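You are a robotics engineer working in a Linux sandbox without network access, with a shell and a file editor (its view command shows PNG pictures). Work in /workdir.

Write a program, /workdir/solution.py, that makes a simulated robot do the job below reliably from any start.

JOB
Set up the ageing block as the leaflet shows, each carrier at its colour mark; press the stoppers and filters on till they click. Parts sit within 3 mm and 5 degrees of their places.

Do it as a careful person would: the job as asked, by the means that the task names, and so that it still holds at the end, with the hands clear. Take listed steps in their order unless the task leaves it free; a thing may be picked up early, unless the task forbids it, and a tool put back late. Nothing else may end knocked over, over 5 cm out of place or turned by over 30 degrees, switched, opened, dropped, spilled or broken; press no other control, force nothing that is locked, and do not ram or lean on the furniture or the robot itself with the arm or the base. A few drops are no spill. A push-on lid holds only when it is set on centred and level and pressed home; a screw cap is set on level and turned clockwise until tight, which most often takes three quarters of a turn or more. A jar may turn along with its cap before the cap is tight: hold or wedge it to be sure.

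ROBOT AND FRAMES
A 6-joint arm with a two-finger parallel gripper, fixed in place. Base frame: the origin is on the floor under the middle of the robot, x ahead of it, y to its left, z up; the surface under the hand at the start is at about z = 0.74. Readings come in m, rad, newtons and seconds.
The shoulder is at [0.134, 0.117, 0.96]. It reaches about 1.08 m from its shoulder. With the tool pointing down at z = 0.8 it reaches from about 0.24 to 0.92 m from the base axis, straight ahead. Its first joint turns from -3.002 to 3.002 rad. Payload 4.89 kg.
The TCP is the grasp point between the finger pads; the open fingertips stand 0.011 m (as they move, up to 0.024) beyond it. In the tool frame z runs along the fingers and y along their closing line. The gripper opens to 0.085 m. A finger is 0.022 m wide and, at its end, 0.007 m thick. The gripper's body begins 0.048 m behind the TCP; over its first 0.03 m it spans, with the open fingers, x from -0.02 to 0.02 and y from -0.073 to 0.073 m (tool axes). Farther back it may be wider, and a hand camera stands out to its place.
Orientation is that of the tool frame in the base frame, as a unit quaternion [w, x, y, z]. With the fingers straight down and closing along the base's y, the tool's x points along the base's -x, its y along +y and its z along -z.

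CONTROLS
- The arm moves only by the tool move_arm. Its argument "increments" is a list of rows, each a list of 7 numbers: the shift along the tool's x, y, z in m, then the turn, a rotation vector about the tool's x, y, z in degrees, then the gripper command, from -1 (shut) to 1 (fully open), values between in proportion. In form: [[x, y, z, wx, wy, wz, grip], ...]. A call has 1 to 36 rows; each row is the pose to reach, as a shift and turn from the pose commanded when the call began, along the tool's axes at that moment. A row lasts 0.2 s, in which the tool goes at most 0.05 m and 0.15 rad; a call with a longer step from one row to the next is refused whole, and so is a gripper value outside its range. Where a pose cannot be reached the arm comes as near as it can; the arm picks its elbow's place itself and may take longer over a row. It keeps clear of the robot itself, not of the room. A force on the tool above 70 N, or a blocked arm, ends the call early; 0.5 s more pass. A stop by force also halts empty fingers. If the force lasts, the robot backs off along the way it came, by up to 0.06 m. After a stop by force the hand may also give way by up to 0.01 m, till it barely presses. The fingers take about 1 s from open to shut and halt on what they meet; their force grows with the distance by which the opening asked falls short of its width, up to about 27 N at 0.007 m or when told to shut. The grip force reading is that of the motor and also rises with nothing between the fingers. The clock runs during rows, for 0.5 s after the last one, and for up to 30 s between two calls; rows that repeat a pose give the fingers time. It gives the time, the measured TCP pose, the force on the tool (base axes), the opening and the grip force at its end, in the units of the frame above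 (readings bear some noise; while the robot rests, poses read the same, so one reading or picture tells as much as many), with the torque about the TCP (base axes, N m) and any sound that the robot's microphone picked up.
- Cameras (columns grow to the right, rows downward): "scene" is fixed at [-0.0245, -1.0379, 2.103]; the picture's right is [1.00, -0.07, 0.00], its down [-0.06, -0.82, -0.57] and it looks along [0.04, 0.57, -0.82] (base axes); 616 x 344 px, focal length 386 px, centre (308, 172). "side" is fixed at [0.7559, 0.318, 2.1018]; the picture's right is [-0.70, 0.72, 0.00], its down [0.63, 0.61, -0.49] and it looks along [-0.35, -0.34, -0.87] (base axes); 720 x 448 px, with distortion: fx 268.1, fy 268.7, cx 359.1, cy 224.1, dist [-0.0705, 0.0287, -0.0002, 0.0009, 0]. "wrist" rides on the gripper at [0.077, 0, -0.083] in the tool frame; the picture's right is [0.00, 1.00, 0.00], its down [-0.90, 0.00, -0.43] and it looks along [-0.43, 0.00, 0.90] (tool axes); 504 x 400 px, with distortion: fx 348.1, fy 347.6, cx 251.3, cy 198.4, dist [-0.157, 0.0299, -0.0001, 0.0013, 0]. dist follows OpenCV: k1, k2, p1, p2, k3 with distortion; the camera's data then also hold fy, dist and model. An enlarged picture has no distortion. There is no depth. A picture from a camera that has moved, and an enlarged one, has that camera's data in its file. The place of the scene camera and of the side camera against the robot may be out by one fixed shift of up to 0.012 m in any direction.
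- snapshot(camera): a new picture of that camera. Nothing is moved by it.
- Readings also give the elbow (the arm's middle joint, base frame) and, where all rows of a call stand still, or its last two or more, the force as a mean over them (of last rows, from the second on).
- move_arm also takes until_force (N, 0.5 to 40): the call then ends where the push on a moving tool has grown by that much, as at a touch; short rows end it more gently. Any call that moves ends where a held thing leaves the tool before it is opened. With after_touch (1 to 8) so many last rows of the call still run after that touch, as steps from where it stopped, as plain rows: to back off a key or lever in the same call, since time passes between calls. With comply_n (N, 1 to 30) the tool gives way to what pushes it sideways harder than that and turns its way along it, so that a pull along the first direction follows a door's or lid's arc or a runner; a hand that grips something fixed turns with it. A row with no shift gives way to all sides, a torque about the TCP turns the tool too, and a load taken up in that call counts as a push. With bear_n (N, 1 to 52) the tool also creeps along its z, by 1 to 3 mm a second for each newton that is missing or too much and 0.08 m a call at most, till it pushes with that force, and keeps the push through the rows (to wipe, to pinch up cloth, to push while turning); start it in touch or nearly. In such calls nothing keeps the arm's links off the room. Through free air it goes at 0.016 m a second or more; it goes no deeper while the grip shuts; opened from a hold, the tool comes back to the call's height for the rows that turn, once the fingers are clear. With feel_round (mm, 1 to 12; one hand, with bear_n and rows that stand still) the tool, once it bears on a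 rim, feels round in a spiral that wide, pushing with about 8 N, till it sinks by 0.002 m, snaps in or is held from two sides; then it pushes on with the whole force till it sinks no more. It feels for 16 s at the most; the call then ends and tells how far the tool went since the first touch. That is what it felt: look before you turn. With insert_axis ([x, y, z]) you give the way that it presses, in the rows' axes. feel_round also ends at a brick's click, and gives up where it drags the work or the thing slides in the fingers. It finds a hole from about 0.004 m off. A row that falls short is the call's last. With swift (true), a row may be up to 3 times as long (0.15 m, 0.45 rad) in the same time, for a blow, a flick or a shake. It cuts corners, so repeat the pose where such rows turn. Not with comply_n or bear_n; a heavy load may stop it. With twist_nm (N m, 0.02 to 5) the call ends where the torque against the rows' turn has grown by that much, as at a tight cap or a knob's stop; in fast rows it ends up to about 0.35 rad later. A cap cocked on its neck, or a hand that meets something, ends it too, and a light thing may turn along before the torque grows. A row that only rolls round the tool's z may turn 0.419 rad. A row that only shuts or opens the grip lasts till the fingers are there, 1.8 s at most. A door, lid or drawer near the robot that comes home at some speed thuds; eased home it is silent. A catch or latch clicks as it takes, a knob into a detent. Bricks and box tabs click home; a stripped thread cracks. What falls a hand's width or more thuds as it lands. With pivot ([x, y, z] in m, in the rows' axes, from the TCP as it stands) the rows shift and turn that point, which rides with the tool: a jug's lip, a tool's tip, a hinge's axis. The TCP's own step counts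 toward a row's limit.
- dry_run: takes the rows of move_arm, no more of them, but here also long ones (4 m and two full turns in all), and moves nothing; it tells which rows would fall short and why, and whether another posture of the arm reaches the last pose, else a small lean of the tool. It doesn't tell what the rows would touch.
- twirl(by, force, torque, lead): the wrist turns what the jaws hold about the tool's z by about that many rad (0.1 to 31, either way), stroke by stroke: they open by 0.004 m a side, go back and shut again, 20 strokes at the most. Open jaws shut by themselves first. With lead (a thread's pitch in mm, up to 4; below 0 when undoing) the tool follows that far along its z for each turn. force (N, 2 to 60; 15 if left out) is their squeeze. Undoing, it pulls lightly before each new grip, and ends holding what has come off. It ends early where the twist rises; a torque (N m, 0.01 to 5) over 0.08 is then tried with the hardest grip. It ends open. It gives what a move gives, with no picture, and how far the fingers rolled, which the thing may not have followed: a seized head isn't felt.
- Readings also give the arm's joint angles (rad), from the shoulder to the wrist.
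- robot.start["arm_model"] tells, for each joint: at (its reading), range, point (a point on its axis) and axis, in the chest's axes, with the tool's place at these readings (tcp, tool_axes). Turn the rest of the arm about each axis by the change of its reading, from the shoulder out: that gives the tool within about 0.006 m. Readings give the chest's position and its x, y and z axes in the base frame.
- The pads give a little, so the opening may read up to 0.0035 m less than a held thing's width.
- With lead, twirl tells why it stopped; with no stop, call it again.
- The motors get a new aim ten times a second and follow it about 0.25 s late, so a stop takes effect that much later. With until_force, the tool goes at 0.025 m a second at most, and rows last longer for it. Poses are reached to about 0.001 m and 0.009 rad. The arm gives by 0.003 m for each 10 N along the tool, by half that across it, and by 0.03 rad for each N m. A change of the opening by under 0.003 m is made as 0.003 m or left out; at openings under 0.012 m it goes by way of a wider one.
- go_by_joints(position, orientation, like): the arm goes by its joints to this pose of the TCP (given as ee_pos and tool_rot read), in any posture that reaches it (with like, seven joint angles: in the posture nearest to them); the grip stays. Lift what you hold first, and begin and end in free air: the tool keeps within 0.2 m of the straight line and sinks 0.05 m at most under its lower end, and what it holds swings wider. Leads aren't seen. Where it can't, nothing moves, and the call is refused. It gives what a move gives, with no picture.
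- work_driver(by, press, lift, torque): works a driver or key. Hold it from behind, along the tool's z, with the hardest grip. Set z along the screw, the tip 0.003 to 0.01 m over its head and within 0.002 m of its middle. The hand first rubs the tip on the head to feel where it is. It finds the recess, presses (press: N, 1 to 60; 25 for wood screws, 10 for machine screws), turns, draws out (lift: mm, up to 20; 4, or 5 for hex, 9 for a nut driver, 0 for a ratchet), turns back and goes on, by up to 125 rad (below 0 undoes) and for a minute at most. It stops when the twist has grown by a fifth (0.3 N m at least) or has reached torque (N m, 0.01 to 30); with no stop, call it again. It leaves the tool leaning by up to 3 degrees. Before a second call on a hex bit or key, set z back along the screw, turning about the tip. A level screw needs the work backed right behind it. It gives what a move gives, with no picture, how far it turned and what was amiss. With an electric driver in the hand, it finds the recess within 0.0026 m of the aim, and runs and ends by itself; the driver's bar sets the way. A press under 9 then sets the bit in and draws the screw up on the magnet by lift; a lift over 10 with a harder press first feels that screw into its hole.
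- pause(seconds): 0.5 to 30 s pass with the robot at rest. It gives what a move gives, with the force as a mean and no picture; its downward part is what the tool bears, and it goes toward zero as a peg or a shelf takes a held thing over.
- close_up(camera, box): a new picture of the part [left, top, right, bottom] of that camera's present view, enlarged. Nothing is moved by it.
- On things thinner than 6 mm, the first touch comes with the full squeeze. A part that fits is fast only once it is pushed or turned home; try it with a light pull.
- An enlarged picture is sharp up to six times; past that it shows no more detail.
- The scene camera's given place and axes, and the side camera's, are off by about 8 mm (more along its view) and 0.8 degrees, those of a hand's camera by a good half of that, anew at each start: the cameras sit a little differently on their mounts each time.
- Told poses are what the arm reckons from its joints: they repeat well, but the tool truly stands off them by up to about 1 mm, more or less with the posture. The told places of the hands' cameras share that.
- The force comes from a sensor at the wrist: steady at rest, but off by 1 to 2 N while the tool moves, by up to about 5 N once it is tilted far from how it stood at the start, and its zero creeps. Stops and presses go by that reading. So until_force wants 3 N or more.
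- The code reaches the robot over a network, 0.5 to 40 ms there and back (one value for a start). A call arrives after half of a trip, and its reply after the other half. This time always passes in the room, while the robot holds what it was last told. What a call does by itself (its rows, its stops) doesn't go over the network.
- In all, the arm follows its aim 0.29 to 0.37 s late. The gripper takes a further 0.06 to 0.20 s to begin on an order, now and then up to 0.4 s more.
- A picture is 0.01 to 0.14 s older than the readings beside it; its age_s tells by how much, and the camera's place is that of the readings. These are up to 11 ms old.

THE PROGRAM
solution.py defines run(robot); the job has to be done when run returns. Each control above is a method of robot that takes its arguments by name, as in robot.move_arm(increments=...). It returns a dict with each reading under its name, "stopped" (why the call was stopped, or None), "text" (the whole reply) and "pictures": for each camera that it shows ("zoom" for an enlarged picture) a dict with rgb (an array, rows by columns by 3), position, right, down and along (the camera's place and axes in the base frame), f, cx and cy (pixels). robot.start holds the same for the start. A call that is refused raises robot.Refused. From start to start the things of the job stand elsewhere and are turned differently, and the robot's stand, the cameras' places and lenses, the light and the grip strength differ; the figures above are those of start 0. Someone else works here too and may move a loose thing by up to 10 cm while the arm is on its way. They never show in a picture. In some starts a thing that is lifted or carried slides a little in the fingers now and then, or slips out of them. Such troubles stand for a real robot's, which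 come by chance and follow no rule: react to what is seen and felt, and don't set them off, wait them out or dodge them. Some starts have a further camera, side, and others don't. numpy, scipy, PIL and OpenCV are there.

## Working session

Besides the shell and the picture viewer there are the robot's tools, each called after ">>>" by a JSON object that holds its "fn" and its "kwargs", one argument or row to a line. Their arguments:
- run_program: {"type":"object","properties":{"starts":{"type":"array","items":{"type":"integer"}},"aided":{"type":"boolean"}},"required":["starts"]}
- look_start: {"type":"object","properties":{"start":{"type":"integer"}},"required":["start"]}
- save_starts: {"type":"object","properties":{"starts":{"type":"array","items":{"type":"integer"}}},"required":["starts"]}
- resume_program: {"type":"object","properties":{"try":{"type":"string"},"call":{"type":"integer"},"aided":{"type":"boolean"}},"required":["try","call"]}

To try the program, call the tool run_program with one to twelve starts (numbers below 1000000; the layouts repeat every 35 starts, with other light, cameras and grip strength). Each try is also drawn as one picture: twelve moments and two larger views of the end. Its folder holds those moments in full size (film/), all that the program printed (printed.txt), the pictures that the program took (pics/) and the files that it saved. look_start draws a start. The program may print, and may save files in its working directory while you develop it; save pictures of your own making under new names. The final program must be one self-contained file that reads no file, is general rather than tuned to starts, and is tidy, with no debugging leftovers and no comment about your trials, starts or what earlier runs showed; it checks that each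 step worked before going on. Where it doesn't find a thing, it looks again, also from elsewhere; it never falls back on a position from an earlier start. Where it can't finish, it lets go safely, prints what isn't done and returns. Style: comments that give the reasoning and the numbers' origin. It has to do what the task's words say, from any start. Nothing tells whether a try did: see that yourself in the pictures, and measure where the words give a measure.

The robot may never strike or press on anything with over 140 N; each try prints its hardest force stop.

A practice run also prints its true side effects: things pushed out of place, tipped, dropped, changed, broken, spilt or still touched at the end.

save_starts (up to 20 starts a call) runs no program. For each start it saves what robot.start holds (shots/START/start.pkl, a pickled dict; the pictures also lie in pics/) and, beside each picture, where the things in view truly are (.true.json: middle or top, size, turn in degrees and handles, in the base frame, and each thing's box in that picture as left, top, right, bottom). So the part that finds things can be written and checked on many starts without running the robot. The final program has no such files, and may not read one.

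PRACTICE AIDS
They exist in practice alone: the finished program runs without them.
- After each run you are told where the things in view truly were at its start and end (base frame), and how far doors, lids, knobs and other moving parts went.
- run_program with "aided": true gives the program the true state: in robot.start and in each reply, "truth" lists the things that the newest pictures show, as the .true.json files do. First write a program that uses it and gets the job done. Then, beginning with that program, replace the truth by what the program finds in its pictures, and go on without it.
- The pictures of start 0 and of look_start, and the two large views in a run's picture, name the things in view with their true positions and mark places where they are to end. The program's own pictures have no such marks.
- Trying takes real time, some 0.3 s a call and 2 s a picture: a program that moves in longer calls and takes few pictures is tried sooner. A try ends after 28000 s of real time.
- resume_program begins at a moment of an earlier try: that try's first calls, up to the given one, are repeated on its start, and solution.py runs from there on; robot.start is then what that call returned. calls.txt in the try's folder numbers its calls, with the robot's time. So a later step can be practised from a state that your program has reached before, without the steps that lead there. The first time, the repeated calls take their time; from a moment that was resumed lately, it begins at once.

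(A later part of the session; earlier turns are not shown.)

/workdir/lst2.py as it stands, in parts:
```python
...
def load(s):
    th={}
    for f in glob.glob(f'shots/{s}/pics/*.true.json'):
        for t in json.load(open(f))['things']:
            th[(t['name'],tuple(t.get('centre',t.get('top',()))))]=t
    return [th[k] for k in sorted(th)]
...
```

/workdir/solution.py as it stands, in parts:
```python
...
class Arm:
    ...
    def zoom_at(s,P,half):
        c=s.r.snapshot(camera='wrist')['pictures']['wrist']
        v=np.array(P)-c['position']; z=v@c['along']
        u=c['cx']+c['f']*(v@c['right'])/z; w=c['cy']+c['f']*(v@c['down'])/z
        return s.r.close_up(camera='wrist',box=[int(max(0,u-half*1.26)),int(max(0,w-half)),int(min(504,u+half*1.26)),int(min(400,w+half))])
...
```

View /workdir/pics/m.png

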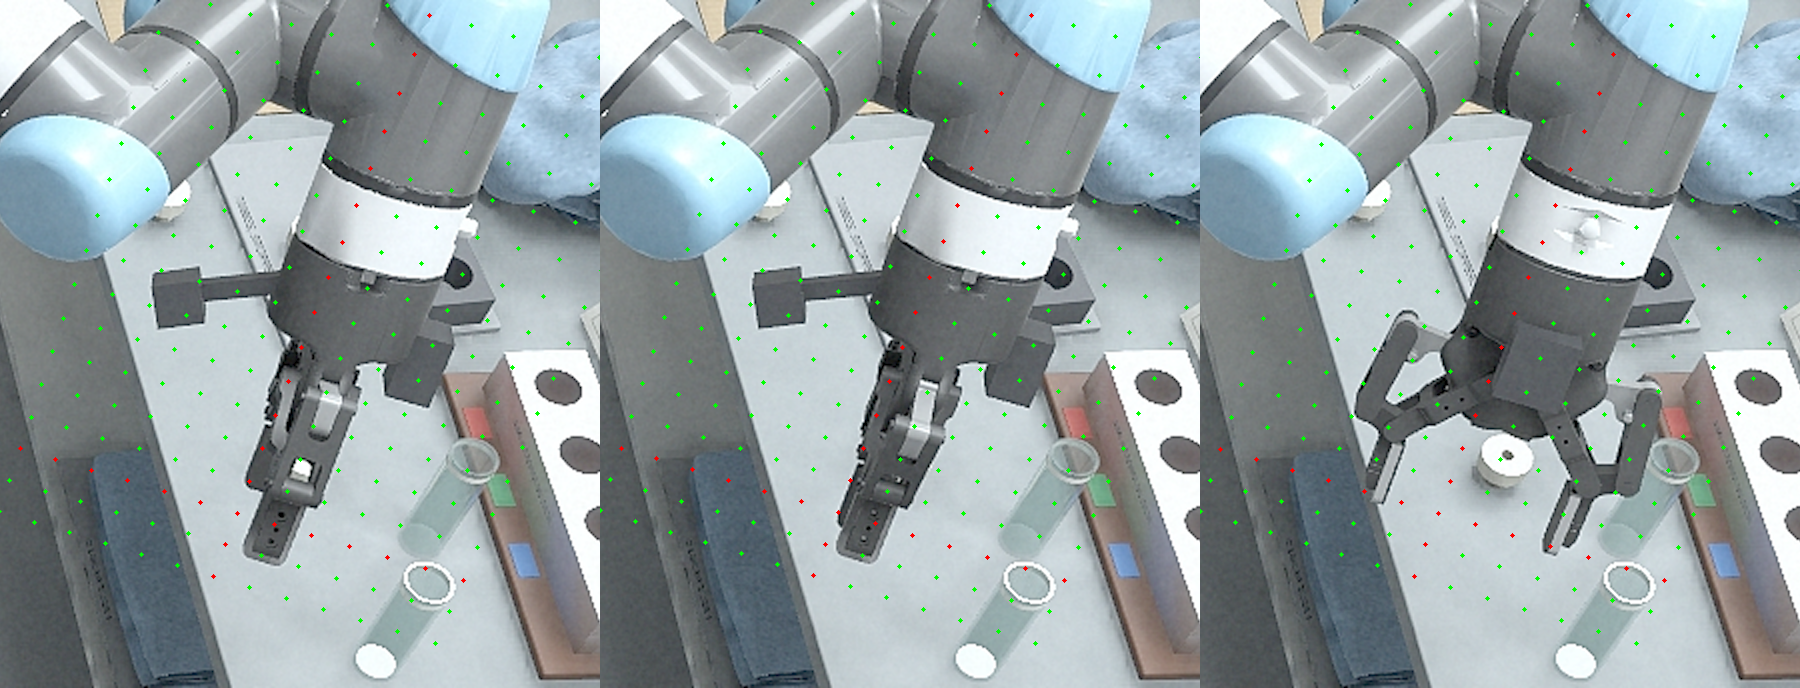

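```bash
cd /workdir
cat > src/a_head.py <<'E'
"""Sets up the air ageing block as its leaflet shows."""
import cv2
import numpy as np
from scipy import ndimage
from scipy.spatial.transform import Rotation

UP = np.array([0.0, 0.0, 1.0])
BENCH = 0.74


# ---------------------------------------------------------------- geometry

def norm(v):
    return np.sqrt((v * v).sum(-1))


def unit(v):
    return v / np.maximum(norm(v), 1e-12)[..., None]


def turn(rotvec):
    return Rotation.from_rotvec(rotvec).as_matrix()


def rotvec(matrix):
    return Rotation.from_matrix(matrix).as_rotvec()


def level(yaw):
    """The level direction at this yaw."""
    return np.stack([np.cos(yaw), np.sin(yaw), np.zeros_like(yaw)], -1)


def frame(axis, side):
    """Axes with z along axis and y as near to side as can be."""
    y = unit(side - (side * axis).sum(-1, keepdims=True) * axis)
    axis = np.broadcast_to(axis, y.shape)
    return np.stack([np.cross(y, axis), y, axis], -1)


def angle(a, b):
    return np.degrees(np.arccos(np.clip((a * b).sum(-1), -1, 1)))


def grid(*ranges):
    return np.stack(np.meshgrid(*ranges, indexing="ij"), -1).reshape(-1, len(ranges))


def span(low, high, step):
    return np.linspace(low, high, int(np.ceil((high - low) / step - 1e-9)) + 1)


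def box_points(low, high, step):
    """Points on the surface of a box."""
    points = grid(*[span(a, b, step) for a, b in zip(low, high)])
    return points[(np.isclose(points, low) | np.isclose(points, high)).any(1)]


class Pose:
    """A place and axes (columns)."""

    def __init__(self, at, axes):
        self.at, self.axes = np.asarray(at, float), np.asarray(axes, float)

    @property
    def axis(self):
        return self.axes[:, 2]

    def __call__(self, points):
        return np.asarray(points) @ self.axes.T + self.at

    def __mul__(self, other):
        return Pose(self(other.at), self.axes @ other.axes)

    def inverse(self):
        return Pose(-self.at @ self.axes, self.axes.T)

    def shifted(self, by):
        return Pose(self.at + by, self.axes)

    def nudged(self, step):
        """Shifted by step[:3] and turned by step[3:], both in the outer axes."""
        return Pose(self.at + step[:3], turn(step[3:6]) @ self.axes)

E
cat > src/b_arm.py <<'E'

# ---------------------------------------------------------------- the arm's shape

# Link lengths and joint ranges, worked out from robot.start["arm_model"].
SHOULDER = np.array([0.06, 0.0, 0.96])
UPPER, FORE, SIDE, WRIST, HAND = 0.425, 0.392, 0.134, 0.100, 0.242
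# The ranges are narrowed to stay off the ends, the stretched elbow and the wrist's dead points.
JOINT_LOW = np.array([-2.6, -1.2, 0.16, -1.05, 0.45, -3.03])
JOINT_HIGH = np.array([2.6, 1.85, 2.55, 4.3, 2.69, 3.03])


def forward(q):
    """Joint angles (..., 6) -> TCP, tool axes and the chain elbow, wrist 1, wrist 2, wrist 3."""
    q = np.asarray(q, float)
    sin, cos = (lambda a: np.sin(a)[..., None]), (lambda a: np.cos(a)[..., None])
    out, side = level(q[..., 0]), level(q[..., 0] + np.pi / 2)
    fore, pitch = q[..., 1] + q[..., 2], q[..., 1] + q[..., 2] - q[..., 3]
    link = cos(pitch) * out - sin(pitch) * UP
    z = sin(q[..., 4]) * np.cross(side, link) + cos(q[..., 4]) * side
    x = -cos(q[..., 5]) * link - sin(q[..., 5]) * np.cross(z, link)
    elbow = SHOULDER + UPPER * (sin(q[..., 1]) * out + cos(q[..., 1]) * UP)
    first = elbow + FORE * (sin(fore) * out + cos(fore) * UP)
    second = first + SIDE * side
    third = second + WRIST * link
    return third + HAND * z, np.stack([x, np.cross(z, x), z], -1), (elbow, first, second, third)


def inverse(at, axes):
    """Joint angles (elbow up) for TCP poses, and whether they lie within range."""
    x, z = axes[..., 0], axes[..., 2]
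    wrist = at - HAND * z - SHOULDER
    q0 = np.arctan2(wrist[..., 1], wrist[..., 0]) - np.arcsin(SIDE / np.maximum(norm(wrist[..., :2]), SIDE))
    out, side = level(q0), level(q0 + np.pi / 2)
    pitch = np.arctan2(-(z * out).sum(-1), -z[..., 2])
    link = np.cos(pitch)[..., None] * out - np.sin(pitch)[..., None] * UP
    rest = wrist - WRIST * link
    far, high = (rest * out).sum(-1), rest[..., 2]
    bend = np.clip((far ** 2 + high ** 2 - UPPER ** 2 - FORE ** 2) / (2 * UPPER * FORE), -1, 1)
    q2 = np.arccos(bend)
    q1 = np.arctan2(far, high) - np.arctan2(FORE * np.sin(q2), UPPER + FORE * bend)
    q4 = np.arccos(np.clip((z * side).sum(-1), -1, 1))
    q5 = np.arctan2(-(x * np.cross(z, link)).sum(-1), -(x * link).sum(-1))
    q = np.stack([q0, q1, q2, q1 + q2 - pitch, q4, q5], -1)
    return q, ((q > JOINT_LOW) & (q < JOINT_HIGH)).all(-1)


def tip_depth(opening):
    """How far the fingertips stand beyond the TCP: 0.024 shut, 0.011 open, on the links' arc."""
    return np.sqrt(0.057 ** 2 - (opening / 2 - 0.0058) ** 2) - 0.0327


def finger_boxes(opening):
    """Pads, outer links and knuckles of both fingers as (low, high) corners in the tool frame."""
    half, tip = opening / 2, tip_depth(opening)
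    wide = 0.064 + 0.11 * opening
    one = [((-0.011, half, tip - 0.020), (0.011, half + 0.008, tip)),
           ((-0.011, half, tip - 0.038), (0.011, half + 0.012, tip - 0.020)),
           ((-0.018, half + 0.002, tip - 0.056), (0.018, half + 0.028, tip - 0.038)),
           ((-0.020, 0.0, -0.100), (0.020, wide, -0.048))]
    other = [((lo[0], -hi[1], lo[2]), (hi[0], -lo[1], hi[2])) for lo, hi in one]
    return np.array(one + other)

E
cat > src/c_picture.py <<'E'

# ---------------------------------------------------------------- pictures

class Picture:
    """A wrist picture without distortion, with its camera's pose and the fingers masked."""

    def __init__(self, data, tool, opening, eye):
        self.rgb = np.ascontiguousarray(data["rgb"])
        self.height, self.width = self.rgb.shape[:2]
        self.f = data["f"]
        # The given centre counts from the picture's corner; indices count from a pixel's middle.
        self.centre = np.array([data["cx"], data["cy"]]) - 0.5
        if "dist" in data:
            lens = np.array([[self.f, 0, self.centre[0]], [0, data["fy"], self.centre[1]], [0, 0, 1]])
            plain = np.array([[self.f, 0, self.centre[0]], [0, self.f, self.centre[1]], [0, 0, 1]])
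            maps = cv2.initUndistortRectifyMap(lens, np.asarray(data["dist"], float), None, plain,
                                               (self.width, self.height), cv2.CV_32FC1)
            self.rgb = cv2.remap(self.rgb, *maps, cv2.INTER_CUBIC, borderMode=cv2.BORDER_REPLICATE)
        axes = np.column_stack([data["right"], data["down"], data["along"]])
        self.told = Pose(data["position"], Rotation.from_matrix(axes).as_matrix())
        self.tool, self.opening = tool, opening
        self.fields = {}
        self.mount(eye)
        self.mask_fingers()

    def mount(self, eye):
        """Corrects the told camera pose by eye, a shift and a turn in the camera's axes."""
        self.camera = self.told * Pose(eye[:3], turn(eye[3:]))

    def mask_fingers(self, margin=0.001):
        mask = np.zeros((self.height, self.width), np.uint8)
        for low, high in finger_boxes(self.opening):
            corners = self.tool(grid(*zip(low - margin, high + margin)))
            pixels = np.clip(self.project(corners), -9999, 9999).astype(np.int32)
            cv2.fillConvexPoly(mask, cv2.convexHull(pixels), 1)
        mask[:2] = mask[-2:] = mask[:, :2] = mask[:, -2:] = 1
        self.open = mask == 0

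    def project(self, points):
        local = (points - self.camera.at) @ self.camera.axes
        return local[..., :2] / np.maximum(local[..., 2:], 1e-3) * self.f + self.centre

    def ray(self, pixels):
        plane = (np.asarray(pixels, float) - self.centre) / self.f
        return unit(plane @ self.camera.axes[:, :2].T + self.camera.axes[:, 2])

    def on_level(self, pixels, z):
        """Where the pixels' rays meet the level plane at height z."""
        rays = self.ray(pixels)
        return self.camera.at + rays * ((z - self.camera.at[2]) / np.minimum(rays[..., 2], -1e-3))[..., None]

    def scale(self, point):
        """Pixels per metre at the point."""
        return self.f / max((point - self.camera.at) @ self.camera.axes[:, 2], 0.02)

    def index(self, pixels):
        """Rows and columns; what falls outside lands on the masked border."""
        return (np.clip(pixels[..., 1] + 0.5, 0, self.height - 1).astype(np.intp),
                np.clip(pixels[..., 0] + 0.5, 0, self.width - 1).astype(np.intp))

    def shows(self, points):
        return self.open[self.index(self.project(points))]

    def smooth(self, blur=1.0):
        if ("smooth", blur) not in self.fields:
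            self.fields["smooth", blur] = cv2.GaussianBlur(self.rgb.astype(np.float32), (0, 0), blur)
        return self.fields["smooth", blur]

    def colours(self, points):
        """The colours at those of the points that the picture shows."""
        index = self.index(self.project(points))
        return self.smooth()[index][self.open[index]]

    def edges(self, spread=0):
        """Edge directions as complex numbers: twice the gradient's angle, length up to 1.

        The length saturates so that faint glass counts like a black hole. A spread (pixels)
        widens the edges for a coarse search."""
        if ("edges", spread) not in self.fields:
            if spread:
                sharp = self.edges()
                soft = cv2.GaussianBlur(np.dstack([sharp.real, sharp.imag]), (0, 0), spread)
                field = (soft[..., 0] + 1j * soft[..., 1]) * np.hypot(1, spread / 1.5)
                field /= np.maximum(1, np.abs(field))
            else:
                image = contrast(self.smooth())
                slope = (cv2.Sobel(image, -1, 1, 0) + 1j * cv2.Sobel(image, -1, 0, 1)) / 8
                field = (slope * slope).sum(-1)
                power = np.abs(field)
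                field /= power + np.maximum(self.grain(power) ** 2, 0.35 * cv2.dilate(power, np.ones((3, 3))))
                field /= 0.75
            self.fields["edges", spread] = (field * self.open).astype(np.complex64)
        return self.fields["edges", spread]

    def grain(self, power=None):
        """The slope (grey levels a pixel) below which an edge can't be told from the grain."""
        if "grain" not in self.fields:
            if power is None:
                self.edges()
            else:
                self.fields["grain"] = float(np.clip(4.5 * np.sqrt(np.percentile(power[self.open], 30)), 1.2, 5))
        return self.fields["grain"]


def contrast(rgb):
    """Brightness and two colour differences; colour is weighted up, since shadows have none."""
    mix = np.array([[0.33, 0.9, -0.4], [0.34, -0.9, -0.4], [0.33, 0.0, 0.8]], np.float32)
    return rgb @ mix


def sample(image, pixels):
    """Bilinear samples at an (n, m, 2) array of pixels."""
    pixels = pixels.astype(np.float32)
    return cv2.remap(image, pixels[..., 0], pixels[..., 1], cv2.INTER_LINEAR, borderMode=cv2.BORDER_REPLICATE)


def trace(picture, points, tangents):
    """Outline points in a picture, with their unit normals there."""
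    pixels = picture.project(points)
    along = unit(picture.project(points + 1e-4 * tangents) - pixels)
    return pixels, np.stack([-along[..., 1], along[..., 0]], -1)


def nearest_edges(picture, pixels, normals, reach):
    """For each outline point the offset (pixels) of the likeliest edge across it, and a weight."""
    steps = np.arange(-np.ceil(reach) - 2, np.ceil(reach) + 2.1, 0.5)
    line = pixels[:, None] + steps[None, :, None] * normals[:, None]
    along = np.stack([normals[:, 1], -normals[:, 0]], -1)[:, None]
    rows = [contrast(sample(picture.smooth(0.8), line + k * along)) for k in (-1.5, 0, 1.5)]
    mean = sum(rows) / 3
    slope = norm(mean[:, 2:] - mean[:, :-2])
    askew = norm(rows[2] - rows[0])[:, 1:-1] / 3
    middle, before, after = slope[:, 1:-1], slope[:, :-2], slope[:, 2:]
    peak = (middle >= before) & (middle > after) & (askew[:, 1:-1] < 0.6 * middle)
    peak &= picture.open[picture.index(line[:, 2:-2])]
    strength = peak * middle ** 2 / (middle ** 2 + (1.5 * picture.grain()) ** 2)
    best = (strength * middle ** 0.25 * np.exp(-(steps[2:-2] / reach) ** 2)).argmax(1)
    pick = np.arange(len(pixels)), best
    bow = np.minimum(before[pick] - 2 * middle[pick] + after[pick], -1e-6)
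    return steps[2:-2][best] + np.clip(0.25 * (before[pick] - after[pick]) / bow, -0.25, 0.25), strength[pick]


def fit_outline(outline, leeway, pictures, reaches, noise=0.0004):
    """Fits parameters so that an outline falls on the pictures' edges (Gauss-Newton).

    outline(x, picture) gives points, tangents and which are in sight; x starts at 0 and is held
    there with the deviations in leeway. reaches (m) say how far edges are sought in each round.
    Returns x, its deviations and the share of the outline that lies on edges in each picture."""
    leeway = np.asarray(leeway, float)
    x, free = np.zeros(len(leeway)), np.flatnonzero(leeway)
    deviation, shares = leeway.copy(), np.zeros(len(pictures))
    for reach in reaches:
        slopes, offsets, weights, widths = [], [], [], []
        for k, picture in enumerate(pictures):
            points, tangents, seen = outline(x, picture)
            seen = seen & picture.shows(points)
            shares[k] = 0
            if seen.sum() < 8:
                continue
            pixels, normals = trace(picture, points[seen], tangents[seen])
            scale = picture.scale(points[seen].mean(0))
            width = max(reach * scale, 1.5)
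            offset, weight = nearest_edges(picture, pixels, normals, width)
            shares[k] = np.mean(weight * (np.abs(offset) < max(0.0006 * scale, 1.2)))
            slope = np.empty((len(pixels), len(free)))
            for column, j in enumerate(free):
                moved = outline(x + 1e-5 * (np.arange(len(x)) == j), picture)[0]
                slope[:, column] = ((picture.project(moved[seen]) - pixels) * normals).sum(1) / 1e-5
            spread = np.hypot(noise * scale, 0.7)
            slopes.append(slope / spread), offsets.append(offset / spread)
            weights.append(weight), widths.append(np.full(len(offset), 0.35 * width / spread))
        if not slopes:
            break
        slope, offset, weight, width = map(np.concatenate, (slopes, offsets, weights, widths))
        step, prior = np.zeros(len(free)), leeway[free] ** -2.0
        for loosen in (3, 2, 1, 1, 1):
            robust = weight / (1 + ((offset - slope @ step) / (loosen * width)) ** 2) ** 2
            normal = slope.T @ (slope * robust[:, None]) + np.diag(prior)
            step = np.linalg.solve(normal, slope.T @ (robust * offset) - prior * x[free])
        x[free] += step
        deviation[free] = np.sqrt(np.diag(np.linalg.inv(normal)))
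    return x, deviation, shares


def circle(centre, radius, count):
    """Points and tangents of a level circle."""
    turns = (np.arange(count) + 0.5) * 2 * np.pi / count
    return np.asarray(centre) + radius * level(turns), level(turns + np.pi / 2)


def polyline(corners, step):
    """Points and tangents along straight stretches, short of their corners."""
    points, tangents = [], []
    for a, b in zip(np.array(corners[:-1], float), np.array(corners[1:], float)):
        count = max(int(round(norm(b - a) / step)), 1)
        points.append(a + (b - a) * ((np.arange(count) + 0.5) / count)[:, None])
        tangents.append(np.tile(unit(b - a), (count, 1)))
    return np.vstack(points), np.vstack(tangents)


def rectangle(x0, x1, y0, y1, z, step):
    return polyline([(x0, y0, z), (x1, y0, z), (x1, y1, z), (x0, y1, z), (x0, y0, z)], step)


def joined(curves):
    return tuple(np.concatenate(column) for column in zip(*curves))

E
cat > dev.py <<'E'
import glob,pickle,json,time,sys
for _f in sorted(glob.glob('/workdir/src/*.py')): exec(compile(open(_f).read(),_f,'exec'))
np.set_printoptions(precision=4,suppress=True,linewidth=170)
def draw(pic,curves,sc=1,label=''):
    im=cv2.resize(pic.rgb[:,:,::-1].copy(),None,fx=sc,fy=sc,interpolation=cv2.INTER_CUBIC)
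    for pts,col in curves:
        for u in pic.project(np.reshape(pts,(-1,3))):
            u=(u+0.5)*sc-0.5
            if np.abs(u).max()<5000: cv2.circle(im,(int(round(u[0]*8)),int(round(u[1]*8))),6,col,-1,cv2.LINE_AA,3)
    if label: cv2.putText(im,label,(3,14),0,0.45,(0,255,255),1)
    return im
def mont(ims,cols,out='pics/m.png',sc=1):
    h=max(i.shape[0] for i in ims); w=max(i.shape[1] for i in ims); rows=(len(ims)+cols-1)//cols
    M=np.zeros((rows*h,cols*w,3),np.uint8)
    for k,i in enumerate(ims): M[k//cols*h:k//cols*h+i.shape[0],k%cols*w:k%cols*w+i.shape[1]]=i if i.ndim==3 else i[...,None]
    if sc!=1: M=cv2.resize(M,None,fx=sc,fy=sc,interpolation=cv2.INTER_AREA)
    cv2.imwrite(out,M)
E
cat > t.py <<'E'
from dev import *
D=pickle.load(open(sorted(glob.glob('runs/*/geo.pkl'))[-1],'rb'))
P=lambda tag,eye:[Picture(d['cam'],Pose(d['p'],d['R']),d['opening'],eye) for d in D if d['tag']==tag]
B=P('block',np.zeros(6))
pose=Pose([0.823,-0.208,0.797],turn([0,0,np.radians(-93)]))
ims=[]
for p in B[:6]:
    g=grid(span(-0.13,0.13,0.0005),span(-0.06,0.06,0.0005),[0]).reshape(521,241,3).transpose(1,0,2)[::-1]
    im=sample(p.rgb,p.project(pose(g)))[:,:,::-1].copy()
    im[::20,::20]=(0,0,255); im[120,::4]=(0,255,0); im[::4,260]=(0,255,0)
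    ims.append(im)
ims.append(draw(B[0],[])[::2,::2]*1); ims.append((B[0].open*255).astype(np.uint8)[::2,::2])
mont(ims,3)
E
python3 t.py
```

```text
(no output)
```

View /workdir/pics/m.png

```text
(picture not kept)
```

```bash
cd /workdir; cat > t.py <<'E'
from dev import *
D=pickle.load(open(sorted(glob.glob('runs/*/geo.pkl'))[-1],'rb'))
P=lambda tag,eye:[Picture(d['cam'],Pose(d['p'],d['R']),d['opening'],eye) for d in D if d['tag']==tag]
B=P('block',np.zeros(6))
pose=Pose([0.823,-0.208,0.797],turn([0,0,np.radians(-92.3)]))
def model(g):
    return joined([circle((-0.0775+g[0]+k*(0.06+g[1]),0,0),0.017+g[2],40) for k in range(3)]+[circle((0.0935+g[3],0,0),0.0032+g[4],12),
      polyline([(-0.115-g[5],-0.03-g[6],0),(0.115+g[5],-0.03-g[6],0)],0.005),polyline([(-0.115-g[5],0.03+g[6],0),(0.115+g[5],0.03+g[6],0)],0.005),
      polyline([(-0.115-g[5],-0.03,0),(-0.115-g[5],0.03,0)],0.005),polyline([(0.115+g[5],-0.03,0),(0.115+g[5],0.03,0)],0.005)])
def outline(x,pic):
    pic.mount(x[6:12]); p,t=model(x[12:]); q=pose.nudged(x[:6]); pts=q(p)
    # express the mount change as a change of the points
    cam=pic.camera; pic.mount(np.zeros(6)); back=pic.camera*cam.inverse()
    return back(pts),t@q.axes.T@back.axes.T,np.ones(len(p),bool)
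t=time.time()
x,dev,sh=fit_outline(outline,[.01,.01,.003,0,0,.05]+[.005]*3+[.01]*3+[.003]*7,B,[.012,.008,.005,.003,.002,.001,.001,.001])
print(time.time()-t); print(pose.nudged(x[:6]).at,np.degrees(x[5])-92.3,x[6:12],x[12:],dev,sh,sep='\n')
eye=x[6:12]; q=pose.nudged(x[:6]); p,tt=model(x[12:])
for pic in B:
    pic.mount(eye)
    y,d,s=fit_outline(lambda y,pc:(q.nudged(y)(p),tt@q.axes.T,np.ones(len(p),bool)),[.01,.01,.01,0,0,.05],[pic],[.002,.001,.001]); print(y*1000,s)
ims=[]
for tag,c,yaw,z in (('tboard',[0.746,0.067],-87,0.778),('cboard',[0.757,-0.507],-88,0.778),('block',[0.823,-0.208],-92.3,0.752)):
  for pc in P(tag,eye)[:3:2]:
    ps=Pose(c+[z],turn([0,0,np.radians(yaw)]))
    g=grid(span(-0.16,0.16,0.0005),span(-0.1,0.1,0.0005),[0]).reshape(641,401,3).transpose(1,0,2)[::-1]
    im=sample(pc.rgb,pc.project(ps(g)))[:,:,::-1].copy(); im=(255*(im/255.)**0.7).astype(np.uint8)
    im[::20,::20]=(0,0,255); im[200,::4]=(0,255,0); im[::4,320]=(0,255,0); ims.append(im)
mont(ims,2)
E
python3 t.py
```

```text
0.5496792793273926
[ 0.8232 -0.2082  0.7976]
-92.4643858012219
[ 0.0034  0.0014  0.002   0.0064  0.0009 -0.0006]
[-0.005   0.0004 -0.0002 -0.0029 -0.0001  0.0005 -0.    ]
[0.     0.0001 0.0001 0.     0.     0.0025 0.0006 0.0007 0.0034 0.0012 0.0021 0.0019 0.0009 0.0006 0.0002 0.001  0.0001 0.0012 0.0003]
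[0.9929 0.9938 0.9887 0.9651 0.9898 0.993  0.993 ]
[ 0.1342 -0.1299 -0.4206  0.      0.     -0.4397] [0.9929]
[-0.1264  0.0847  0.3454  0.      0.      0.6032] [0.9939]
[0.0869 0.4566 0.3212 0.     0.     1.0008] [0.9888]
[ 0.0513  0.2706 -0.0333  0.      0.      1.1346] [0.965]
[-0.2885  0.154   0.1285  0.      0.      0.516 ] [0.99]
[ 0.0605 -0.0841 -0.0283  0.      0.     -0.2426] [0.993]
[ 0.0581 -0.1437 -0.2234  0.      0.     -0.7505] [0.993]
```

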